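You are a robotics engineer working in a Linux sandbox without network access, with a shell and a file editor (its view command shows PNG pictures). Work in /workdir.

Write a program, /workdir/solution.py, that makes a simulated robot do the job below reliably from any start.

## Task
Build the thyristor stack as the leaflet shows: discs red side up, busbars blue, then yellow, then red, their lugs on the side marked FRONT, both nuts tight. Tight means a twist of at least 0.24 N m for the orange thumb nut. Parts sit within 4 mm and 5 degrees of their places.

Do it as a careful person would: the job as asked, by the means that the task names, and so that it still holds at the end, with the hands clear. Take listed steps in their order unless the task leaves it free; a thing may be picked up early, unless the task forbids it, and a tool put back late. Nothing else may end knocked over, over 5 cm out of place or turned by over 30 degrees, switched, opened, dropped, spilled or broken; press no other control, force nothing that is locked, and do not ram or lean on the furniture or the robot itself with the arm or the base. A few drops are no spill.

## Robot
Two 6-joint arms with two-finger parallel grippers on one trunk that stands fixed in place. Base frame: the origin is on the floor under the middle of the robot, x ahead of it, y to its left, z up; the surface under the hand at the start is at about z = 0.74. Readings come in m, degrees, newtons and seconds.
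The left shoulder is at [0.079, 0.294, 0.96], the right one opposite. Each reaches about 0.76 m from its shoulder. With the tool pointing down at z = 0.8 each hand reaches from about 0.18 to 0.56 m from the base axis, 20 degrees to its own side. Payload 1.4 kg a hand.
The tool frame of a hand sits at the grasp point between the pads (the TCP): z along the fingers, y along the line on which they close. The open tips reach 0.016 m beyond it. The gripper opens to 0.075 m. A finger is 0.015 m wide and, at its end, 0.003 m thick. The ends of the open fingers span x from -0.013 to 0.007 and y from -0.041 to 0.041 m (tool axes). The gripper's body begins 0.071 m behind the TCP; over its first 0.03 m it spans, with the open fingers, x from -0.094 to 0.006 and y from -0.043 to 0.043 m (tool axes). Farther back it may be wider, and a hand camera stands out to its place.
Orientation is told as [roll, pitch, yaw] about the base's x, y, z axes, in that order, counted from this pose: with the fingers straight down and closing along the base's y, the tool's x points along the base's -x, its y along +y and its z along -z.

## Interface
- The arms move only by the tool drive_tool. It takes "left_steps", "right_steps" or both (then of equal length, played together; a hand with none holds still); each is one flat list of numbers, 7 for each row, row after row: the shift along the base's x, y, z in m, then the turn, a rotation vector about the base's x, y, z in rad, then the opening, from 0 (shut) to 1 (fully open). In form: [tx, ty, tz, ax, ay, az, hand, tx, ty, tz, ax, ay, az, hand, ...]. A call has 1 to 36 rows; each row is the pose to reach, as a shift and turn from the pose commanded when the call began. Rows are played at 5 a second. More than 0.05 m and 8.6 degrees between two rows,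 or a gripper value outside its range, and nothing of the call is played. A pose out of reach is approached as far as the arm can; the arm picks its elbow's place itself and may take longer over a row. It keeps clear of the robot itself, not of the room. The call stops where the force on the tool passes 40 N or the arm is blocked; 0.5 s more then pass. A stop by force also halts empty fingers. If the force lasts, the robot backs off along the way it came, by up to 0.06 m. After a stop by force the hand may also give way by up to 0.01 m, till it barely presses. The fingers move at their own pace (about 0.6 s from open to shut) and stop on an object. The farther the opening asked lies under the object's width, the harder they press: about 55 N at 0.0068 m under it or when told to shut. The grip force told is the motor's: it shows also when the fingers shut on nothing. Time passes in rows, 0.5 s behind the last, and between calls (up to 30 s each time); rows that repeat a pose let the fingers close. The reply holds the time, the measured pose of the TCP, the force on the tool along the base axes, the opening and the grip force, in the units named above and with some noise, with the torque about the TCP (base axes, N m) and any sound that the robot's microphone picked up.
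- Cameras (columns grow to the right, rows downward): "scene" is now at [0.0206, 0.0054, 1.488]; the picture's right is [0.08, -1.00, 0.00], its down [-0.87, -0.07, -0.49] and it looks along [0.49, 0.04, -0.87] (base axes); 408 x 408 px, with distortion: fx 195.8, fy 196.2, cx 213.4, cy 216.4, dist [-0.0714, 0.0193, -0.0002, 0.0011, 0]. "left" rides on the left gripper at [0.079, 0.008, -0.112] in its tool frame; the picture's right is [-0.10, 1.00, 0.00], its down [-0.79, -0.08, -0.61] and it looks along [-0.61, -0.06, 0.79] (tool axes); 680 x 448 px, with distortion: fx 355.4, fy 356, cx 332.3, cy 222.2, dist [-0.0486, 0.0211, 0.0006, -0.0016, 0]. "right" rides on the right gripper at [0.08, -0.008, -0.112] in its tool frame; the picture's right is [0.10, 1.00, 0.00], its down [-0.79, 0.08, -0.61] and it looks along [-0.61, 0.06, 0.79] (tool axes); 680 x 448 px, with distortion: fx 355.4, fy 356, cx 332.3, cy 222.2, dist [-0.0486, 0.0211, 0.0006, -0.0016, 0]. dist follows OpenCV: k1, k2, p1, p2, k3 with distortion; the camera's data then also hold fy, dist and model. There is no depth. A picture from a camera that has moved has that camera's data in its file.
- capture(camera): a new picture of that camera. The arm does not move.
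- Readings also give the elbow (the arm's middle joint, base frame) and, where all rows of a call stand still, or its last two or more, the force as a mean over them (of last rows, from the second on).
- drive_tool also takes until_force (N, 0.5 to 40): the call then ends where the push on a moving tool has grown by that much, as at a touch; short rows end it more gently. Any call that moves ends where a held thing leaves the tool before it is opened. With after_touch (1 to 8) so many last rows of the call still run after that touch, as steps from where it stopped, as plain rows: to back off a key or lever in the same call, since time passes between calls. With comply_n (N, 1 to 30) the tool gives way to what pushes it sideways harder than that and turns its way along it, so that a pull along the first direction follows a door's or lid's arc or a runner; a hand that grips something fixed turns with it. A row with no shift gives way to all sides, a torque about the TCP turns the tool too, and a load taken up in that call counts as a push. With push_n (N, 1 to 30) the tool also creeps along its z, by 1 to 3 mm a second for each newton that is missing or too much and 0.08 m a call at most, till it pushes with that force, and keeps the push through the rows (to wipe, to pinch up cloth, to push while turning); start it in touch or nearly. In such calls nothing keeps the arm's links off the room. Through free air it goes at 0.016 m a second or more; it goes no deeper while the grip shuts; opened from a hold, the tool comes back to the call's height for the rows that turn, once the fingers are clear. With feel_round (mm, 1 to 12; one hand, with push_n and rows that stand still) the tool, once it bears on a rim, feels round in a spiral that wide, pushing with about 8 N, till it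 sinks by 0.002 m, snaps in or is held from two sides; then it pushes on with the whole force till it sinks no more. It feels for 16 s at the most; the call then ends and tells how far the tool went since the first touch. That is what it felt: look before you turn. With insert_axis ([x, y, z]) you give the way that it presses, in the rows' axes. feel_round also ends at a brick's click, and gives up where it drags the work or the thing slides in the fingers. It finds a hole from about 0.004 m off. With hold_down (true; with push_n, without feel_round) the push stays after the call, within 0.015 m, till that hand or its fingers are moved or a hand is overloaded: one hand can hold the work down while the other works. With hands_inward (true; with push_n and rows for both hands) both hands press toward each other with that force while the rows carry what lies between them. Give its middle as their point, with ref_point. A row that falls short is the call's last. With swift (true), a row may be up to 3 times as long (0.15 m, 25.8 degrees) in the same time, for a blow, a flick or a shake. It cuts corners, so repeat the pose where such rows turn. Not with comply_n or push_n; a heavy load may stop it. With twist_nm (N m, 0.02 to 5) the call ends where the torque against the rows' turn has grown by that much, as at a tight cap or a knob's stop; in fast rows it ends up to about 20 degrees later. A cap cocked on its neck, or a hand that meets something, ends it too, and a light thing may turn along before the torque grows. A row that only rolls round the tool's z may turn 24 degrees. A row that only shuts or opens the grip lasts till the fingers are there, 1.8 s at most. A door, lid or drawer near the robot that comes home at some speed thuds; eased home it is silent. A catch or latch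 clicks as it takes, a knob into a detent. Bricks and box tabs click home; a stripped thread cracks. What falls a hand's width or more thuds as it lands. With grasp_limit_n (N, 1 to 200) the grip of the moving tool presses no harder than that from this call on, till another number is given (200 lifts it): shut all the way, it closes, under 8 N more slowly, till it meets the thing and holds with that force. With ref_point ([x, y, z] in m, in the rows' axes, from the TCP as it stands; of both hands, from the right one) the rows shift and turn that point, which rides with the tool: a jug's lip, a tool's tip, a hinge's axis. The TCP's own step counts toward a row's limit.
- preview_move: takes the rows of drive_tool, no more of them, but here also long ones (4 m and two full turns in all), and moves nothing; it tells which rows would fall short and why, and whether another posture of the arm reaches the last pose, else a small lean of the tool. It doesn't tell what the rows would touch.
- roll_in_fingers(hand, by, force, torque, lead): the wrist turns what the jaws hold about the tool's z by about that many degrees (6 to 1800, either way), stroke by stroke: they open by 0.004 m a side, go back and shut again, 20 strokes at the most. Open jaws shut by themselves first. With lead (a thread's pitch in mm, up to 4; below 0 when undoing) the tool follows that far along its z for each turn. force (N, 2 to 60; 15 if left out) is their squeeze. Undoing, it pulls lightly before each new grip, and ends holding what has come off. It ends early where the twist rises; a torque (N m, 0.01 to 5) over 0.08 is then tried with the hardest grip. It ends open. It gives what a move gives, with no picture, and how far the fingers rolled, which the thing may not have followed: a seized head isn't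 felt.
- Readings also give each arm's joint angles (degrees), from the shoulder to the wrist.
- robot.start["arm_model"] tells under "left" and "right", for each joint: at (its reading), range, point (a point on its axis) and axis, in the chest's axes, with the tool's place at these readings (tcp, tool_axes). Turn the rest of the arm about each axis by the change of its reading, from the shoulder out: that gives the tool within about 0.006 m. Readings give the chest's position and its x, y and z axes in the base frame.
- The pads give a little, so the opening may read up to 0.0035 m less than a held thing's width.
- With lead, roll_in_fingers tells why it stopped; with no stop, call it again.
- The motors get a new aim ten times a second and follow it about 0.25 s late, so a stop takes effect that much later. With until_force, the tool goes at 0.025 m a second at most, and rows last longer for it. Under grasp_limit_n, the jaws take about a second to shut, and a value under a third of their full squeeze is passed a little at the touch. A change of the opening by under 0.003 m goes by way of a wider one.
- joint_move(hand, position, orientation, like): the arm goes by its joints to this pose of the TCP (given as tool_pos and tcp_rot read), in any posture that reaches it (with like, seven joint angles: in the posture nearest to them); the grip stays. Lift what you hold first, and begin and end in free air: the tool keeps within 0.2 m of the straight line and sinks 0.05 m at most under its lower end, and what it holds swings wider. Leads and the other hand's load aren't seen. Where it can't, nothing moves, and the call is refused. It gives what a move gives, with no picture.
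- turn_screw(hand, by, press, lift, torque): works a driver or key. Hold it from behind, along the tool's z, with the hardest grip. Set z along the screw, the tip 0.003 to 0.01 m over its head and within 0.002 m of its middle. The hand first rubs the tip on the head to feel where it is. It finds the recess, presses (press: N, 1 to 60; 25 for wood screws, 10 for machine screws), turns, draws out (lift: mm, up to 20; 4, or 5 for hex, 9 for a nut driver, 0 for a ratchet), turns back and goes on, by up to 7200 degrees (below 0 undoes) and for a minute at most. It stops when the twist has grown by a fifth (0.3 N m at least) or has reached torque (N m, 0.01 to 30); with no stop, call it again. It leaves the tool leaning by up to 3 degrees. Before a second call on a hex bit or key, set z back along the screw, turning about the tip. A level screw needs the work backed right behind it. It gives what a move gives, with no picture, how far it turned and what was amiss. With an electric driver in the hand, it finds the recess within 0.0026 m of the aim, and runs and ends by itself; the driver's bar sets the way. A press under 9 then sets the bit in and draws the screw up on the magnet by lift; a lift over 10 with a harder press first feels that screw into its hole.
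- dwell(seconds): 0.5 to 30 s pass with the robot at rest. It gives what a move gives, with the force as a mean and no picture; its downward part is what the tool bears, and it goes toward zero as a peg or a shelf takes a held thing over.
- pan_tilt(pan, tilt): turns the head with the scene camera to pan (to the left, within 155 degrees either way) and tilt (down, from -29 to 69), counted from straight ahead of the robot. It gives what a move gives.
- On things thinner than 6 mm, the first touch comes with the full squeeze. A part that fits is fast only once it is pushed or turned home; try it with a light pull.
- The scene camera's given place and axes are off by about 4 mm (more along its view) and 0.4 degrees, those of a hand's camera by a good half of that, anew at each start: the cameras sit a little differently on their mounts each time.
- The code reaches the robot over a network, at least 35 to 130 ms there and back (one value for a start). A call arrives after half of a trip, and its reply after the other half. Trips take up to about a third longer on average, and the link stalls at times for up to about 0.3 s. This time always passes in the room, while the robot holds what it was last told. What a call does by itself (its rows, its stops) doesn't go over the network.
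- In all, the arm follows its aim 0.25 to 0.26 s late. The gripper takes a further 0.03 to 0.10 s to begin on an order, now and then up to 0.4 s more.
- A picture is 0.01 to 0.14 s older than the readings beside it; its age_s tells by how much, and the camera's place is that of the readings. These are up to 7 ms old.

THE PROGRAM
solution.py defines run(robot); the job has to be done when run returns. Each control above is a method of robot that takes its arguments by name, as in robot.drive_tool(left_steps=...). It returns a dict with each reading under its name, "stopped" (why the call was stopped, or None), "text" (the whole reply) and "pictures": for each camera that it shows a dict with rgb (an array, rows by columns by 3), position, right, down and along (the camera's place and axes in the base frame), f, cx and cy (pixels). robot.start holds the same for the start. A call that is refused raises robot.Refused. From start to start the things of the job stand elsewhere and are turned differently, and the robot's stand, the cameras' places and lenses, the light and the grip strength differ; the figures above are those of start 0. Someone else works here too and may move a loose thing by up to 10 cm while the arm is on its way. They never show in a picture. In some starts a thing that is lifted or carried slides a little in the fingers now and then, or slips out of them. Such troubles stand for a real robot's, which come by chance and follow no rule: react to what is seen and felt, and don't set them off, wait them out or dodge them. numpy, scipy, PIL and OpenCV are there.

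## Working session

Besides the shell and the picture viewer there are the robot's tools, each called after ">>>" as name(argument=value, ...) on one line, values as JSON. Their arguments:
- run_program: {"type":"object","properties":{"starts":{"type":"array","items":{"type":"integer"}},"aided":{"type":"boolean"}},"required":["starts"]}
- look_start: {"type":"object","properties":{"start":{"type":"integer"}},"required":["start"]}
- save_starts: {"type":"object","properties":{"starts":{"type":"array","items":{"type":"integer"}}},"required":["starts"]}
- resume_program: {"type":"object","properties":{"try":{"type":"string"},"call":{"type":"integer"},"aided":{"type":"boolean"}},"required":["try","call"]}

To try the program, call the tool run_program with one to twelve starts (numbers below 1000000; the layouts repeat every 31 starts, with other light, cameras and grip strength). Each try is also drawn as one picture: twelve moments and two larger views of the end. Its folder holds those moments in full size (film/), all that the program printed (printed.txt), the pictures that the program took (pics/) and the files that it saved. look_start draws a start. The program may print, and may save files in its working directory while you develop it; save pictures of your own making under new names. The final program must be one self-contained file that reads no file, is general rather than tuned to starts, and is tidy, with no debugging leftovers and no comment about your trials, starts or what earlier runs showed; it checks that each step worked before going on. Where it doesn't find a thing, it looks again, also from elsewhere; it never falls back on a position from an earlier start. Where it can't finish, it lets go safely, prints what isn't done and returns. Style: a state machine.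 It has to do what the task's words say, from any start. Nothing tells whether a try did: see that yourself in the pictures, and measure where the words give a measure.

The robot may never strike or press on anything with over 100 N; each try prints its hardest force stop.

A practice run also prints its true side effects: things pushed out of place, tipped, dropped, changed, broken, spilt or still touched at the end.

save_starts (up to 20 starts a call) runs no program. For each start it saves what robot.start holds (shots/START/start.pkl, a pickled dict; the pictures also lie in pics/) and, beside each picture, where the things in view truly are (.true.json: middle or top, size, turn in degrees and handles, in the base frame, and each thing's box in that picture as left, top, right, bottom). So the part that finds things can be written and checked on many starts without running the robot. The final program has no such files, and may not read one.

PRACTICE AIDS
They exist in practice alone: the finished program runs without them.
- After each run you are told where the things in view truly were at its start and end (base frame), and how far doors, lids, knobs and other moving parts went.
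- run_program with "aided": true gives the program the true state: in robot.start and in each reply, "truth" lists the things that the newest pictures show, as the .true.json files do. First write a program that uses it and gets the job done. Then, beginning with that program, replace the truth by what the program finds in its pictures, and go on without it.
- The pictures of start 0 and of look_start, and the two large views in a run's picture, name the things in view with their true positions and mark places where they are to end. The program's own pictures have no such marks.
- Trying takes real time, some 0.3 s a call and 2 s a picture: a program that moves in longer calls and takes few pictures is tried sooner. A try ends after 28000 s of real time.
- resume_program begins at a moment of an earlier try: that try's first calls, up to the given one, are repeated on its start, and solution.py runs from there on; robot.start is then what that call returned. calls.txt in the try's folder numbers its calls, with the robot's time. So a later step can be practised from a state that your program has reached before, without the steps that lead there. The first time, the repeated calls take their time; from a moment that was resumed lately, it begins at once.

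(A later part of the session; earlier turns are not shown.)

```bash
cd /workdir; cat src/b_shapes.py src/c_belief.py
```

```text
# ---------------------------------------------------------------- the parts, drawn in mm

ROD_X, ROD_TOP = 42 * MM, 188 * MM


def around(count):
    a = (np.arange(count) + 0.5) * 2 * np.pi / count
    return np.c_[np.cos(a), np.sin(a), 0 * a]


def spaced(low, high, gap):
    return np.linspace(low, high, int(np.ceil((high - low) / gap)) + 1)


class Shape:
    """Edges and coloured spots to see a thing by; hulls and skin points to keep clear of it."""

    def __init__(self, name, height, symmetry, weight):
        self.name, self.height, self.symmetry, self.weight = name, height * MM, symmetry, weight
        self.edges, self.drums, self.spots, self.hulls, self.skin = [], [], [], [], []

    def edge(self, point, along, first, second, dark, outline_only):
        self.edges.append(np.r_[np.multiply(point, MM), along, first, second, dark, outline_only])

    def circle(self, x, z, radius, up, out, count, outline_only=False, dark=0):
        for e in around(count):
            self.edge([x, 0, z] + radius * e, np.cross(EZ, e), up * EZ, out * e, dark * e, outline_only)

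    def box(self, low, high, counts=(0, 0, 0), outline_only=False):
        ends, axes = np.array([low, high], float), np.eye(3)
        self.hulls.append(box_corners(low, high) * MM)
        points = np.stack(grid(*[spaced(a, b, 5) for a, b in zip(low, high)]), 1)
        self.skin.append(points[(points[:, None] == ends).any((1, 2))] * MM)
        for k, count in enumerate(counts):
            i, j = (k + 1) % 3, (k + 2) % 3
            for a, b, t in zip(*grid([0, 1], [0, 1], (np.arange(count) + 0.5) / max(count, 1))):
                point = np.zeros(3)
                point[[i, j, k]] = ends[a, i], ends[b, j], low[k] + t * (high[k] - low[k])
                self.edge(point, axes[k], axes[i] * (2 * a - 1), axes[j] * (2 * b - 1), 0 * EZ, outline_only)

    def drum(self, x, radius, low, high, sides=0, dark=0):
        rims = [[x, 0, z] + radius * around(12) for z in (low, high)]
        self.hulls.append(np.vstack(rims) * MM)
        self.skin += [([x, 0, z] + radius * around(int(radius * 1.3) + 2)) * MM for z in spaced(low, high, 5)]
        self.skin += [([x, 0, high] + r * around(int(r) + 1)) * MM for r in spaced(0, radius, 6)]
        for t in (np.arange(sides) + 0.5) / max(sides, 1):
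            self.drums.append([x * MM, 0, (low + t * (high - low)) * MM, radius * MM, dark])

    def ring(self, z):
        for radius, out in ((19.4, 1), (17.0, -1)):
            self.circle(0, z + 3, radius, 1, out, 18, True, -out)
            self.circle(0, z, radius, -1, out, 18, True, -out)
        self.skin.append((18.5 * around(24) + [0, 0, z + 3]) * MM)

    def holes(self, low, high, radius, dark):
        for x in (-42, 42):
            self.circle(x, high, radius, 1, -1, 10, not dark, -dark)
            self.circle(x, low, radius, -1, -1, 10, not dark, -dark)

    def paint(self, colour, points, normal=EZ):
        points = np.stack(grid(*points), 1) if isinstance(points, tuple) else points
        self.spots.append(np.c_[points * MM, np.broadcast_to(normal, points.shape),
                                np.full(len(points), list(COLOURS).index(colour))])

    def finish(self):
        self.edges, self.drums = np.array(self.edges), np.array(self.drums).reshape(-1, 5)
        self.spots, self.skin = np.vstack(self.spots), np.vstack(self.skin)
        self.solids = np.array([solid(hull) for hull in self.hulls])
        self.corners = np.vstack(self.hulls)
        self.middle = (self.corners.min(0) + self.corners.max(0)) / 2
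        self.radius = norm(self.corners - self.middle).max()
        self.field = Field(self.hulls, 1.5 * MM)
        return self

    def outline(self, eye):
        """Edge points that face an eye: their places, their directions and their darker sides."""
        E = self.edges
        view = eye - E[:, :3]
        view /= norm(view)[:, None]
        a, b = (view * E[:, 6:9]).sum(1), (view * E[:, 9:12]).sum(1)
        sharp = np.where(E[:, 12:15].any(1), a > 0.15, (a > 0) | (b > 0))
        found = [E[np.where(E[:, 15] > 0, (a > 0) ^ (b > 0), sharp)][:, [0, 1, 2, 3, 4, 5, 12, 13, 14]]]
        centre, radius, dark = self.drums[:, :3], self.drums[:, 3:4], self.drums[:, 4:]
        toward = (eye - centre) * [1, 1, 0]
        cosine = np.minimum(radius / norm(toward)[:, None], 0.99)
        toward /= norm(toward)[:, None]
        for side in (1, -1):
            out = toward * cosine + side * np.cross(EZ, toward) * np.sqrt(1 - cosine ** 2)
            found.append(np.c_[centre + radius * out, 0 * out + EZ, out * dark])
        return np.vstack(found)


def foot_shape():
    s = Shape('foot', 15.5, 2 * np.pi, 12.0)
    s.box((-65, -37.5, 0), (65, 37.5, 15.5), (12, 7, 1))
    s.ring(15.5)
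    for x in (-42, 42):
        s.drum(x, 5.1, 15.5, 162, sides=20, dark=-1)
        s.drum(x, 3.8, 165, 187, sides=4)
        s.circle(x, 15.5, 5.1, -1, 1, 10, True, -1)
        s.paint('black', ([x], [0], spaced(40, 150, 12)), 0 * EZ)
    s.paint('slate', (spaced(-59, 59, 17), [-31, -22, 22, 31], [15.5]))
    return s.finish()


def rest_shape():
    s = Shape('busbar rest', 10, np.pi, 1.0)
    for x in (-44, 44):
        s.box((x - 10, -125, 0), (x + 10, 125, 10), (2, 24, 0))
        s.paint('wood', ([x - 6, x + 6], spaced(-120, 120, 16), [10]))
    for y in (-45, 45):
        s.box((-34, y - 6, 0), (34, y + 6, 4))
    return s.finish()


def block_shape():
    s = Shape('cooling block', 22, np.pi, 2.5)
    s.box((-55, -28, 0), (55, 28, 22), (12, 7, 0))
    s.ring(22)
    s.holes(0, 22, 6.5, 1)
    s.paint('grey', (spaced(-50, 50, 20), [-23, 23], [22]))
    s.paint('grey', ([-50, -28, 0, 28, 50], [-10, 10], [22]))
    s.paint('black', 18.2 * around(6) + 24 * EZ)
    s.paint('grey', (spaced(-50, 50, 20), [-23, -11, 11, 23], [0]), -EZ)
    return s.finish()


def insulator_shape():
    s = Shape('insulator', 18, 0, 0.4)
    s.drum(0, 20.9, 4.3, 13.5, sides=3)
    s.drum(0, 15.5, 0, 18)
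    for up, body, boss in ((1, 13.5, 18), (-1, 4.3, 0)):
        s.circle(0, body, 20.8, up, 1, 24, up < 0)
        s.circle(0, boss, 15.5, up, 1, 20, up < 0)
        s.paint('brown', np.vstack([18 * around(10) + body * EZ, 8 * around(5) + boss * EZ]), up * EZ)
    s.paint('brown', 21 * around(10) + 9 * EZ, around(10))
    return s.finish()


def disc_shape():
    s = Shape('disc', 20, 0, 1.2)
    s.drum(0, 23.5, 6, 16, sides=3)
    s.drum(0, 25, 4, 6)
    s.drum(0, 15.5, 0, 20)
    s.circle(0, 16, 23.4, 1, 1, 24)
    s.circle(0, 4, 25, -1, 1, 24, True)
    for up, boss in ((1, 20), (-1, 0)):
        s.circle(0, boss, 15.5, up, 1, 20, up < 0)
        s.paint('grey', 9 * around(7) + boss * EZ, up * EZ)
    s.paint('red', 20.5 * around(14) + 16 * EZ)
    s.paint('grey', 20.5 * around(14) + 4 * EZ, -EZ)
    s.paint('grey', 23.5 * around(10) + 11 * EZ, around(10))
    return s.finish()


def busbar_shape(colour, x):
    s = Shape(colour + ' busbar', 3, 2 * np.pi, 1.0)
    s.lug = x * MM
    s.box((-53.7, -14.4, 0), (53.7, 14.4, 3), (12, 4, 0), True)
    s.box((x - 9, -50, 0), (x + 9, -14.4, 3), (0, 4, 0), True)
    s.box((x - 9, -50, 0), (x + 9, -46.5, 24), (4, 0, 4), True)
    s.holes(0, 3, 7.1, 0)
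    for z, up in ((3, EZ), (0, -EZ)):
        s.paint('copper', (spaced(-49, 49, 14), [-10, 10], [z]), up)
        s.paint('copper', ([x], [-20, -26], [z]), up)
        s.paint(colour, ([x - 5, x + 5], [-42, -36], [z]), up)
    for y, out in ((-50, -EY), (-46.5, EY)):
        s.paint(colour, ([x - 5, x + 5], [y], [6, 15]), out)
    return s.finish()


def bar_shape():
    s = Shape('clamp bar', 10, np.pi, 2.5)
    s.box((-58, -15, 0), (58, 15, 10), (12, 4, 1))
    s.holes(0, 10, 4.5, 1)
    for z, up in ((10, EZ), (0, -EZ)):
        s.paint('brass', (spaced(-53, 53, 12), [-10, 10], [z]), up)
    for side in (-1, 1):
        s.paint('brass', (spaced(-50, 50, 25), [15 * side], [5]), side * EY)
    return s.finish()


def nut_shape():
    s = Shape('thumb nut', 20, 0, 0.2)
    s.drum(0, 15.7, 6, 20, sides=4)
    s.drum(0, 8, 0, 6)
    s.circle(0, 20, 15.6, 1, 1, 24, True)
    s.circle(0, 6, 15.6, -1, 1, 24, True)
    s.circle(0, 20, 4.1, 1, -1, 8, False, -1)
    for z, up in ((20, EZ), (6, -EZ)):
        s.paint('orange', 12 * around(10) + z * EZ, up)
    s.paint('orange', 15 * around(10) + 13 * EZ, around(10))
    return s.finish()


# ---------------------------------------------------------------- the gripper, drawn in mm

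FULL_OPENING = 0.075
FINGER_OUTLINE = np.array([[9.0, 16.6, -41.1], [7.2, 7.0, -13.5], [6.3, 2.7, 15.4], [5.0, 0.4, 15.9],
                           [-6.1, -0.1, 14.1], [-31.6, 0.6, -17.1]]) * MM
CAMERA_MIDDLE = np.array([0.087, 0, -0.122])


def slices(*rows):
    """A piece of a finger from its cuts: (z, far x, near x, thickness)."""
    return np.vstack([box_corners((far, 0, z), (near, thick, z)) for z, far, near, thick in rows]) * MM


class Gripper:
    FINGER = [slices((16, -5, 6, 3), (-13, -29, 7, 7)), slices((-13, -29, 7, 7), (-45, -58, 8, 19)),
              slices((-45, -58, 8, 19), (-60, -94, 8, 25), (-72, -94, 8, 25))]

    def __init__(self, side):
        camera = shift(*CAMERA_MIDDLE + 0.008 * side * EY) @ turn(2, 5.8 * side * DEG) @ turn(1, -38 * DEG)
        self.body = [box_corners((-94, -44, -101), (6, 44, -68)) * MM,
                     np.vstack([[-44, 0, z] + 33 * around(12) for z in (-101, -190)]) * MM,
                     carry(camera, box_corners((-13.5,) * 3, (13.5,) * 3) * MM),
                     carry(camera, box_corners((-5,) * 3, (5,) * 3) * MM)]
        self.body[3] = np.vstack([self.body[3], box_corners((-20, -5, -133), (-20, 5, -117)) * MM])
        self.finger_field, self.body_field = Field(self.FINGER, MM), Field(self.body, 2 * MM)
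        self.finger_solids = np.array([solid(hull) for hull in self.FINGER])
        self.body_solids = np.array([solid(hull) for hull in self.body])

    def corners(self, opening):
        finger = np.unique(np.vstack(self.FINGER), axis=0) + opening / 2 * EY
        return np.vstack([finger, finger * [1, -1, 1]]), np.vstack(self.body[:3])

    def solids(self, opening, own_eye):
        finger = moved_solids(shift(y=opening / 2), self.finger_solids)
        out = np.concatenate([finger, finger * [1, -1, 1, 1], self.body_solids[:2 if own_eye else 4]])
        return out + [0, 0, 0, (1.5 if own_eye else 4) * MM]


# ---------------------------------------------------------------- what the robot believes

class Belief:
    """One Kalman filter over the errors of the arms, the cameras and all things."""

    def __init__(self):
        self.frames, self.cov = [], np.zeros((0, 0))

    def add(self, frame, sigma):
        frame.slot = slice(len(self.cov), len(self.cov) + len(sigma))
        self.frames.append(frame)
        self.cov = np.pad(self.cov, (0, len(sigma)))
        self.loosen(frame, sigma)

    def loosen(self, frame, sigma):
        self.cov[frame.slot, frame.slot] += np.diag(sigma ** 2) if sigma.ndim == 1 else sigma @ sigma.T

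    def put(self, frame, T, sigma, parent=None):
        """Forget where a frame was: it is now at T in its parent."""
        frame.T, frame.parent = T, parent
        self.cov[frame.slot] = self.cov[:, frame.slot] = 0
        self.loosen(frame, sigma)

    def link(self, frame, other=None):
        """How the errors move a frame against another, in the frame's own axes."""
        J = frame.jacobian(len(self.cov))
        if other is not None:
            J = J - other.jacobian(len(self.cov))
        return adjoint(inv(frame.world())) @ J

    def doubt(self, frame, other=None):
        H = self.link(frame, other)
        return H @ self.cov @ H.T

    def learn(self, frame, other, weight, pull, floor):
        """Take in a sighting, given as the normal equations of the frame's relative pose."""
        soften = np.linalg.inv(np.eye(6) + weight * floor ** 2)
        weight, pull = soften @ weight, soften @ pull
        H = self.link(frame, other)
        cross = self.cov @ H.T
        gain = cross @ np.linalg.inv(np.eye(6) + weight @ H @ cross)
        self.cov -= gain @ weight @ cross.T
        self.cov = (self.cov + self.cov.T) / 2
        change = gain @ pull
        for each in self.frames:
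            each.correct(change[each.slot])


class Frame:
    """An uncertain pose in a parent frame, or in the room."""

    def __init__(self, belief, T, sigma, parent=None):
        self.T, self.parent = T, parent
        belief.add(self, sigma)

    def world(self):
        return self.T if self.parent is None else self.parent.world() @ self.T

    def jacobian(self, size):
        J = np.zeros((6, size)) if self.parent is None else self.parent.jacobian(size)
        J[:, self.slot] = adjoint(self.world())
        return J

    def correct(self, change):
        self.T = self.T @ nudge(change)


SHOULDER_OUT, UPPER_ARM, FOREARM, WRIST_LINK = 0.02, 0.264, 0.2522, 0.074
FOREARM_RISE = 13.76 * DEG
WRIST_TO_TCP = shift(0.1663, 0, -0.0441) @ turn(1, np.pi / 2)
JOINT_AXES = [2, 1, 1, 1, 2, 0]
JOINT_LOW = np.array([-140, -88, 0, -88, -88, -118]) * DEG
JOINT_HIGH = np.array([140, 118, 161, 88, 88, 118]) * DEG


def chain(q):
    """Frames of the six joints and the tool for yaw, shoulder, bend, pitch, side and roll."""
    links = [shift(), shift(SHOULDER_OUT), shift(z=UPPER_ARM) @ turn(1, -np.pi / 2),
             shift(FOREARM) @ turn(1, FOREARM_RISE), shift(WRIST_LINK), shift()]
    frames = [np.eye(4)]
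    for k, link in enumerate(links):
        frames.append(frames[-1] @ link @ turn(JOINT_AXES[k], q[..., k]))
    return np.stack(frames[1:] + [frames[-1] @ WRIST_TO_TCP], -3)


def unchain(T):
    """Joint angles for a tool pose, elbow up. Out of reach, the bend is zero."""
    W = T @ inv(WRIST_TO_TCP)
    yaw = np.arctan2(W[..., 1, 3], W[..., 0, 3])
    M = turn(2, -yaw) @ W
    pitch = wrap(np.arctan2(-M[..., 2, 0], M[..., 0, 0]) - np.pi / 2) + np.pi / 2
    out = M[..., 0, 3] - SHOULDER_OUT - WRIST_LINK * np.cos(pitch)
    up = M[..., 2, 3] + WRIST_LINK * np.sin(pitch)
    cosine = (out ** 2 + up ** 2 - UPPER_ARM ** 2 - FOREARM ** 2) / (2 * UPPER_ARM * FOREARM)
    bend = np.arccos(np.clip(cosine, -1, 1))
    rise = np.arctan2(up, out) + np.arctan2(FOREARM * np.sin(bend), UPPER_ARM + FOREARM * np.cos(bend))
    return np.stack([yaw, np.pi / 2 - rise, bend, pitch + rise - bend - FOREARM_RISE,
                     np.arcsin(np.clip(M[..., 1, 0], -1, 1)), np.arctan2(-M[..., 1, 2], M[..., 1, 1])], -1)


def joint_lines(frames):
    axes = np.stack([frames[..., k, :3, axis] for k, axis in enumerate(JOINT_AXES)], -2)
    return frames[..., :6, :3, 3], axes


def weight_torque(frames, point, first=6):
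    """Torque of one newton of weight at a point on each joint before it."""
    places, axes = joint_lines(frames)
    return -np.cross(axes, point[..., None, :] - places)[..., 2] * (np.arange(6) < first)


class Hand:
    """Where a tool truly is: the joints have offsets, give under load and have some play."""

    OFFSET = np.array([1.5, 2, 2, 3, 3, 3]) * DEG
    GIVE = np.array([0, 0.06, 0.1, 0.5, 0.5, 0.5]) * DEG
    PLAY = np.array([0.06, 0.05, 0.06, 0.12, 0.12, 0.15]) * DEG

    def __init__(self, belief, place):
        self.belief, self.place = belief, place
        self.base = Frame(belief, place, spread(2, 2, 0.3, 0.3))
        self.error, self.q, self.load = np.zeros(18), np.zeros(6), 0.0
        belief.add(self, np.r_[self.OFFSET, self.GIVE, self.PLAY])

    def torque(self, q):
        F = chain(q)
        return (weight_torque(F, F[..., 2, :3, 3], 2) * 13 + weight_torque(F, F[..., 3, :3, 3], 3) * 10
                + weight_torque(F, carry(F[..., 6, :, :], np.array([[-0.044, 0, -0.11]]))[..., 0, :]) * 9
                + weight_torque(F, F[..., 6, :3, 3]) * self.load)

    def offset(self, q):
        return self.error[:6] + self.error[6:12] * self.torque(q) + self.error[12:]

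    def frames(self, q):
        return self.base.T @ chain(q + self.offset(q))

    def world(self):
        return self.frames(self.q)[6]

    def joints(self, T, margin=3 * DEG, bend=14 * DEG):
        """Joint readings that bring the tool to T, and whether the arm can take them."""
        true = unchain(inv(self.base.T) @ T)
        q = true - self.offset(true - self.offset(true))
        ok = ((q > JOINT_LOW + margin) & (q < JOINT_HIGH - margin)).all(-1)
        return q, ok & (np.minimum(q[..., 2], true[..., 2]) > bend)

    def read(self, T):
        q = unchain(inv(self.place) @ T)
        keep = np.exp(-abs(q - self.q) / (3 * DEG) - 0.02)
        self.q = q
        self.error[12:] *= keep
        cov, play = self.belief.cov, slice(self.slot.stop - 6, self.slot.stop)
        cov[play] *= keep[:, None]
        cov[:, play] *= keep
        cov[play, play] += np.diag((1 - keep ** 2) * self.PLAY ** 2)

    def jacobian(self, size):
        J = self.base.jacobian(size)
        places, axes = joint_lines(self.frames(self.q))
        screws = np.vstack([np.cross(places, axes).T, axes.T])
        J[:, self.slot] = np.hstack([screws, screws * self.torque(self.q), screws])
        return J

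    def correct(self, change):
        self.error += change
```

```bash
cd /workdir; cat src/d_vision.py dev/lib.py dev/dbg.py dev/t6.py
```

```text
# ---------------------------------------------------------------- pictures

def camera_pose(picture):
    u, _, vt = np.linalg.svd(np.c_[picture['right'], picture['down'], picture['along']])
    T = shift(*picture['position'])
    T[:3, :3] = u @ vt
    return T


def sample(image, uv):
    flat = uv.reshape(-1, uv.shape[-2], 2).astype(np.float32)
    values = np.concatenate([cv2.remap(image, part, None, cv2.INTER_LINEAR, borderMode=cv2.BORDER_REPLICATE)
                             for part in np.array_split(flat, len(flat) // 30000 + 1)])
    return values.reshape(uv.shape[:-1] + image.shape[2:])


class Picture:
    def __init__(self, data, camera):
        self.camera, self.rgb = camera, np.asarray(data['rgb'], np.float32)
        self.size = np.array(self.rgb.shape[1::-1])
        self.focal = np.array([data['f'], data.get('fy', data['f'])])
        self.centre = np.array([data['cx'], data['cy']])
        self.lens = np.array(data.get('dist', np.zeros(5)), float)
        self.smooth = cv2.GaussianBlur(self.rgb, (0, 0), 0.7)
        level = np.median(self.smooth, (0, 1)) + 15
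        image = self.smooth * (90 / np.sqrt(level * level.mean())).astype(np.float32)
        self.gx, self.gy = cv2.Scharr(image, -1, 1, 0) / 32, cv2.Scharr(image, -1, 0, 1) / 32
        xx, yy, xy = (cv2.GaussianBlur((a * b).sum(2), (0, 0), 1.5)
                      for a, b in ((self.gx, self.gx), (self.gy, self.gy), (self.gx, self.gy)))
        self.grain = np.dstack([xx - yy, 2 * xy]) / (xx + yy + 6)[..., None]

    def project(self, points):
        """Pixels of points that are given in the camera's axes."""
        depth = np.maximum(points[..., 2], 1e-3)
        x, y = points[..., 0] / depth, points[..., 1] / depth
        r = np.minimum(x * x + y * y, 2.5)
        k1, k2, p1, p2 = self.lens[:4]
        g = 1 + k1 * r + k2 * r * r
        return np.stack([x * g + 2 * p1 * x * y + p2 * (r + 2 * x * x),
                         y * g + p1 * (r + 2 * y * y) + 2 * p2 * x * y], -1) * self.focal + self.centre

    def shows(self, points, blockers):
        uv = self.project(points)
        ok = (uv > 3).all(1) & (uv < self.size - 4).all(1) & (points[:, 2] > 0.03)
        ok[ok] = ~hidden(np.zeros(3), points[ok], blockers)
        return ok

    def across(self, points, along, dark):
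        """Pixels of edge points, the normals of the edges there, and which way is darker."""
        uv = self.project(points)
        tangent = self.project(points + 1e-4 * along) - uv
        normal = tangent[..., ::-1] * [-1, 1] / (norm(tangent)[..., None] + 1e-12)
        return uv, normal, np.sign(((self.project(points + 1e-4 * dark) - uv) * normal).sum(-1))

    def edge_offsets(self, uv, normal, darker, span):
        """How far along each normal the likeliest edge lies, and whether there is one."""
        steps = np.arange(-span, span + 0.01, 0.5)
        line = uv[:, None] + steps[:, None] * normal[:, None]
        gx, gy = sample(self.gx, line), sample(self.gy, line)
        nx, ny = normal[:, 0, None, None], normal[:, 1, None, None]
        slope = gx * nx + gy * ny
        strength = norm(slope)
        peak = np.zeros(strength.shape, bool)
        peak[:, 1:-1] = (strength[:, 1:-1] >= strength[:, :-2]) & (strength[:, 1:-1] > strength[:, 2:])
        peak &= (norm(gy * nx - gx * ny) < 0.6 * strength) & (strength > 2) & (darker[:, None] * slope.sum(2) <= 0)
        score = peak * np.sqrt(np.minimum(strength, 14)) * np.exp(-(steps / span) ** 2)
        rows, best = np.arange(len(uv)), score.argmax(1)
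        found, best = score[rows, best] > 0, np.clip(best, 1, len(steps) - 2)
        a, b, c = (strength[rows, best + k] for k in (-1, 0, 1))
        return found * (steps[best] + 0.25 * (a - c) / np.minimum(a - 2 * b + c, -1e-6)), found

    def facing_edges(self, shape, T, blockers):
        edges = shape.outline(inv(T)[:3, 3])
        return edges[self.shows(carry(T, edges[:, :3]), np.concatenate([blockers, moved_solids(T, shape.solids)]))]

    def sweep(self, shape, T, doubt, blockers, keep=4):
        """The poses near T whose edges best follow the grain of the picture."""
        edges = self.facing_edges(shape, T, blockers)
        if len(edges) < 8:
            return [T]
        edges, random = edges[::len(edges) // 60 + 1], np.random.default_rng(0)
        values, axes = np.linalg.eigh(doubt)
        best = np.zeros((1, 6))
        for scale, count in ((1.1, 2000), (0.3, 800), (0.15, 400)):
            x = best[np.arange(count) % len(best)]
            x[len(best):] += scale * (random.normal(size=(count - len(best), 6)) * np.sqrt(abs(values))) @ axes.T
            poses = T @ nudge(x)
            uv = self.project(carry(poses, edges[:, :3]))
            t = self.project(carry(poses, edges[:, :3] + 1e-4 * edges[:, 3:6])) - uv
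            twice = np.stack([t[..., 1] ** 2 - t[..., 0] ** 2, -2 * t[..., 0] * t[..., 1]], -1)
            score = (sample(self.grain, uv) * twice / (norm(twice)[..., None] + 1e-12)).sum(2).mean(1)
            chosen = []
            while len(chosen) < 12 and score.max() > -1:
                chosen.append(score.argmax())
                score[norm(uv[:, ::6] - uv[chosen[-1], ::6]).mean(1) < 3] = -1
            best = x[chosen]
        return list(T @ nudge(best[:keep]))


class Fit:
    """A shape laid onto the edges of a picture, starting from a guess."""

    def __init__(self, picture, shape, expected, doubt, blockers, guess=None, spans=(5, 4, 3, 2.5, 2)):
        self.share, self.count, self.surprise, self.T = 0.0, 0, np.inf, expected
        prior = np.linalg.inv(doubt + np.diag(spread(0.1, 0.1, 0.1, 0.1) ** 2))
        x = np.zeros(6) if guess is None else step_between(np.eye(4), inv(expected) @ guess)
        for round_, span in enumerate(spans):
            T = expected @ nudge(x)
            if round_ % 2 == 0:
                edges = picture.facing_edges(shape, T, blockers)
            if len(edges) < 8:
                return
            points, R = carry(T, edges[:, :3]), T[:3, :3]
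            uv, normal, darker = picture.across(points, edges[:, 3:6] @ R.T, edges[:, 6:] @ R.T)
            offset, found = picture.edge_offsets(uv, normal, darker, span)
            slope = ((picture.project(points + 1e-5 * R.T[:, None]) - uv) * normal).sum(2).T / 1e-5
            J, dx = np.c_[slope, np.cross(edges[:, :3], slope)], np.zeros(6)
            for scale in (0.6, 0.45, 0.35, 0.35):
                w = found / (1 + ((offset - J @ dx) / (scale * span)) ** 2) ** 2 / 0.6 ** 2
                self.weight = (J.T * w) @ J
                self.pull = self.weight @ x + (J.T * w) @ offset
                dx = np.linalg.solve(self.weight + prior, self.pull) - x
            x = x + dx
        self.matched = found & (abs(offset - J @ dx) < 1)
        self.T, self.edges, self.surprise = expected @ nudge(x), edges, x @ prior @ x
        self.share, self.count = self.matched.mean(), len(edges)


def best_fit(picture, shape, expected, doubt, blockers, guess=None):
    """Fit from the expected pose; sweep for better beginnings when that is not clearly right."""
    fits = [Fit(picture, shape, expected, doubt, blockers, guess)]
    blur = np.sqrt(np.trace(doubt[:3, :3])) * picture.focal[0] / norm(expected[:3, 3])
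    if blur > 5 or (blur > 2.5 and fits[0].share < 0.7):
        starts = picture.sweep(shape, expected if guess is None else guess, doubt, blockers)
        fits += [Fit(picture, shape, expected, doubt, blockers, start) for start in starts]
    return max(fits, key=lambda fit: fit.share * np.sqrt(fit.count) - 0.02 * min(fit.surprise, 100))


class Fingers:
    """The outline of the open fingers, as their own camera sees it."""

    solids = np.zeros((0, FACES, 4))

    def __init__(self, opening):
        rows = []
        for a, b, count in zip(FINGER_OUTLINE, FINGER_OUTLINE[1:], (8, 10, 2, 5, 12)):
            inward = np.array([-0.004, 0.003, -0.008]) - (a + b) / 2
            for t in np.arange(1, count + 1) / (count + 1):
                rows.append(np.r_[a + t * (b - a) + opening / 2 * EY, (b - a) / norm(b - a), inward / norm(inward)])
        self.rows = np.vstack([rows, np.array(rows) * np.tile([1, -1, 1], 3)])

    def outline(self, eye):
        return self.rows


import glob,pickle,json,time,sys
COLOURS={k:0 for k in 'mat grey copper blue yellow red orange brown brass wood black slate'.split()}
exec('\n'.join(open(f).read() for f in sorted(glob.glob('/workdir/src/[a-y]_*.py'))))
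exec(open('/workdir/dev/dbg.py').read())
np.set_printoptions(precision=2,suppress=True,linewidth=200)
U=np.array([1e3]*3+[1/DEG]*3)
def truth_pose(t):
    T=turn(2,t['yaw']*DEG);T[:3,3]=np.array(t['centre'])-T[:3,:3]@[0,-.0178 if 'tipped' in t['name'] else 0,0];T[2,3]=t['foot_top_z'][0];return T
def truth_name(t):
    n=t['name']
    return n.replace('-tipped','') if 'tipped' in n else {'stack foot':'foot','brown insulator':'insulator','disc thyristor':'disc','orange thumb nut':'thumb nut'}.get(n,n)
def canvas(pic,sc=2): return cv2.resize(np.clip(pic.rgb,0,255).astype(np.uint8)[:,:,::-1],None,fx=sc,fy=sc,interpolation=cv2.INTER_CUBIC)
def dots(im,uv,col,sc=2,r=13):
    for u in uv:
        if abs(u).max()<5000: cv2.circle(im,tuple(np.int32(((u+.5)*sc-.5)*16)),r,col,-1,16,4)
def draw_fit(im,pic,f,sc=2):
    if f.count:
        uv=pic.project(carry(f.T,f.edges[:,:3]));dots(im,uv[f.matched],(0,255,0),sc);dots(im,uv[~f.matched],(255,0,255),sc)
exec(open('/workdir/dev/lib.py').read())
t=time.time()
S={s.name:s for s in[foot_shape(),rest_shape(),block_shape(),insulator_shape(),disc_shape(),bar_shape(),nut_shape(),busbar_shape('blue',-22),busbar_shape('yellow',0),busbar_shape('red',22)]}
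G={'left':Gripper(1),'right':Gripper(-1)};print('build',time.time()-t)
def read_pose(r,side):
    T=shift(*r[side+'_tool_pos']);T[:3,:3]=Rotation.from_euler('xyz',r[side+'_tcp_rot'],degrees=True).as_matrix();return T@DOWN
for run in sys.argv[1:]:
    log=pickle.load(open(f'runs/{run}/log.pkl','rb'));st=pickle.load(open('shots/%s/start.pkl'%run.split('start')[1],'rb'))
    B=Belief();H={};C={};M0={}
    for side,y in(('left',.3),('right',-.3)):
        H[side]=Hand(B,shift(.0598,y,.9599));M0[side]=inv(read_pose(st,side))@camera_pose(st['pictures'][side])
        C[side]=Frame(B,M0[side].copy(),spread(1.5,3.5,.2,.2),H[side])
        pic=Picture(st['pictures'][side],C[side]);E=inv(C[side].T);D=B.doubt(H[side],C[side]);rng=np.random.default_rng(0)
        f=best_fit(pic,Fingers(.075),E,D,Fingers.solids);fs=[f];B.learn(H[side],C[side],f.weight,f.pull,spread(.15,.15,.1,.1))
        print(side,'fingers',[round(f.share,2) for f in fs],step_between(np.eye(4),inv(M0[side])@C[side].T)*U)
    tr={}
    for d in log:
        for t in d['truth'] or []:
            if truth_name(t) in S and t['tilt']==0 and not any(np.linalg.norm(np.subtract(t['centre'],u['centre']))<.02 and u['name']==t['name'] for u in tr.values()): tr[len(tr)]=t
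    TH=[]
    for t in tr.values():
        f=Frame(B,truth_pose(t),spread(3,.2,.15,3 if S[truth_name(t)].symmetry else .01));f.shape=S[truth_name(t)];f.t=t;TH.append(f)
    TH.sort(key=lambda f:-f.shape.radius if f.shape.name!='busbar rest' else 0)
    inn=[];ims=[];t0=time.time()
    for i,d in enumerate(log[1:45]):
        side=d['side'];H[side].read(camera_pose(d['pic'])@inv(M0[side]));pic=Picture(d['pic'],C[side]);im=canvas(pic);o=[]
        before=C[side].world()
        for th in TH:
            V=inv(C[side].world());bl=np.concatenate([moved_solids(V@H[side].world(),G[side].solids(d[side+'_opening'],True))]+[moved_solids(V@u.world(),u.shape.solids) for u in TH if u is not th])
            E=V@th.world();D=B.doubt(th,C[side]);big=np.sqrt(np.trace(D[:3,:3]))>.007
            f=best_fit(pic,th.shape,E,D,bl);draw_fit(im,pic,f)
            if f.count>20:
                ok=f.share>.5 and f.surprise<30;o.append('%s%s%.2f/%.0f'%(th.shape.name[:4],':' if ok else '!',f.share,f.surprise))
                if ok:B.learn(th,C[side],f.weight,f.pull,spread(.2,.2,.2,.2))
        inn.append(step_between(before@inv(C[side].T),H[side].world())*U)
        if i%22<3 or '!' in ''.join(o):print(i,inn[-1],*[a for a in o if '!' in a])
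        ims.append(im[::-1,::-1])
    inn=np.array(inn);print('innov',np.sqrt((inn[8:22]**2).mean(0)),np.sqrt((inn[30:]**2).mean(0)));print('time',time.time()-t0)
    for side in H:print(side,H[side].error[:6]/DEG,H[side].error[6:12]/DEG,step_between(H[side].place,H[side].base.T)*U)
    e=np.array([step_between(truth_pose(th.t),th.T)*U for th in TH]);print('things',e.mean(0),e.std(0))
    cv2.imwrite('m.png',np.vstack([np.hstack([ims[a][300:],ims[b][300:]]) for a,b in((5,8),(25,30))]))
```

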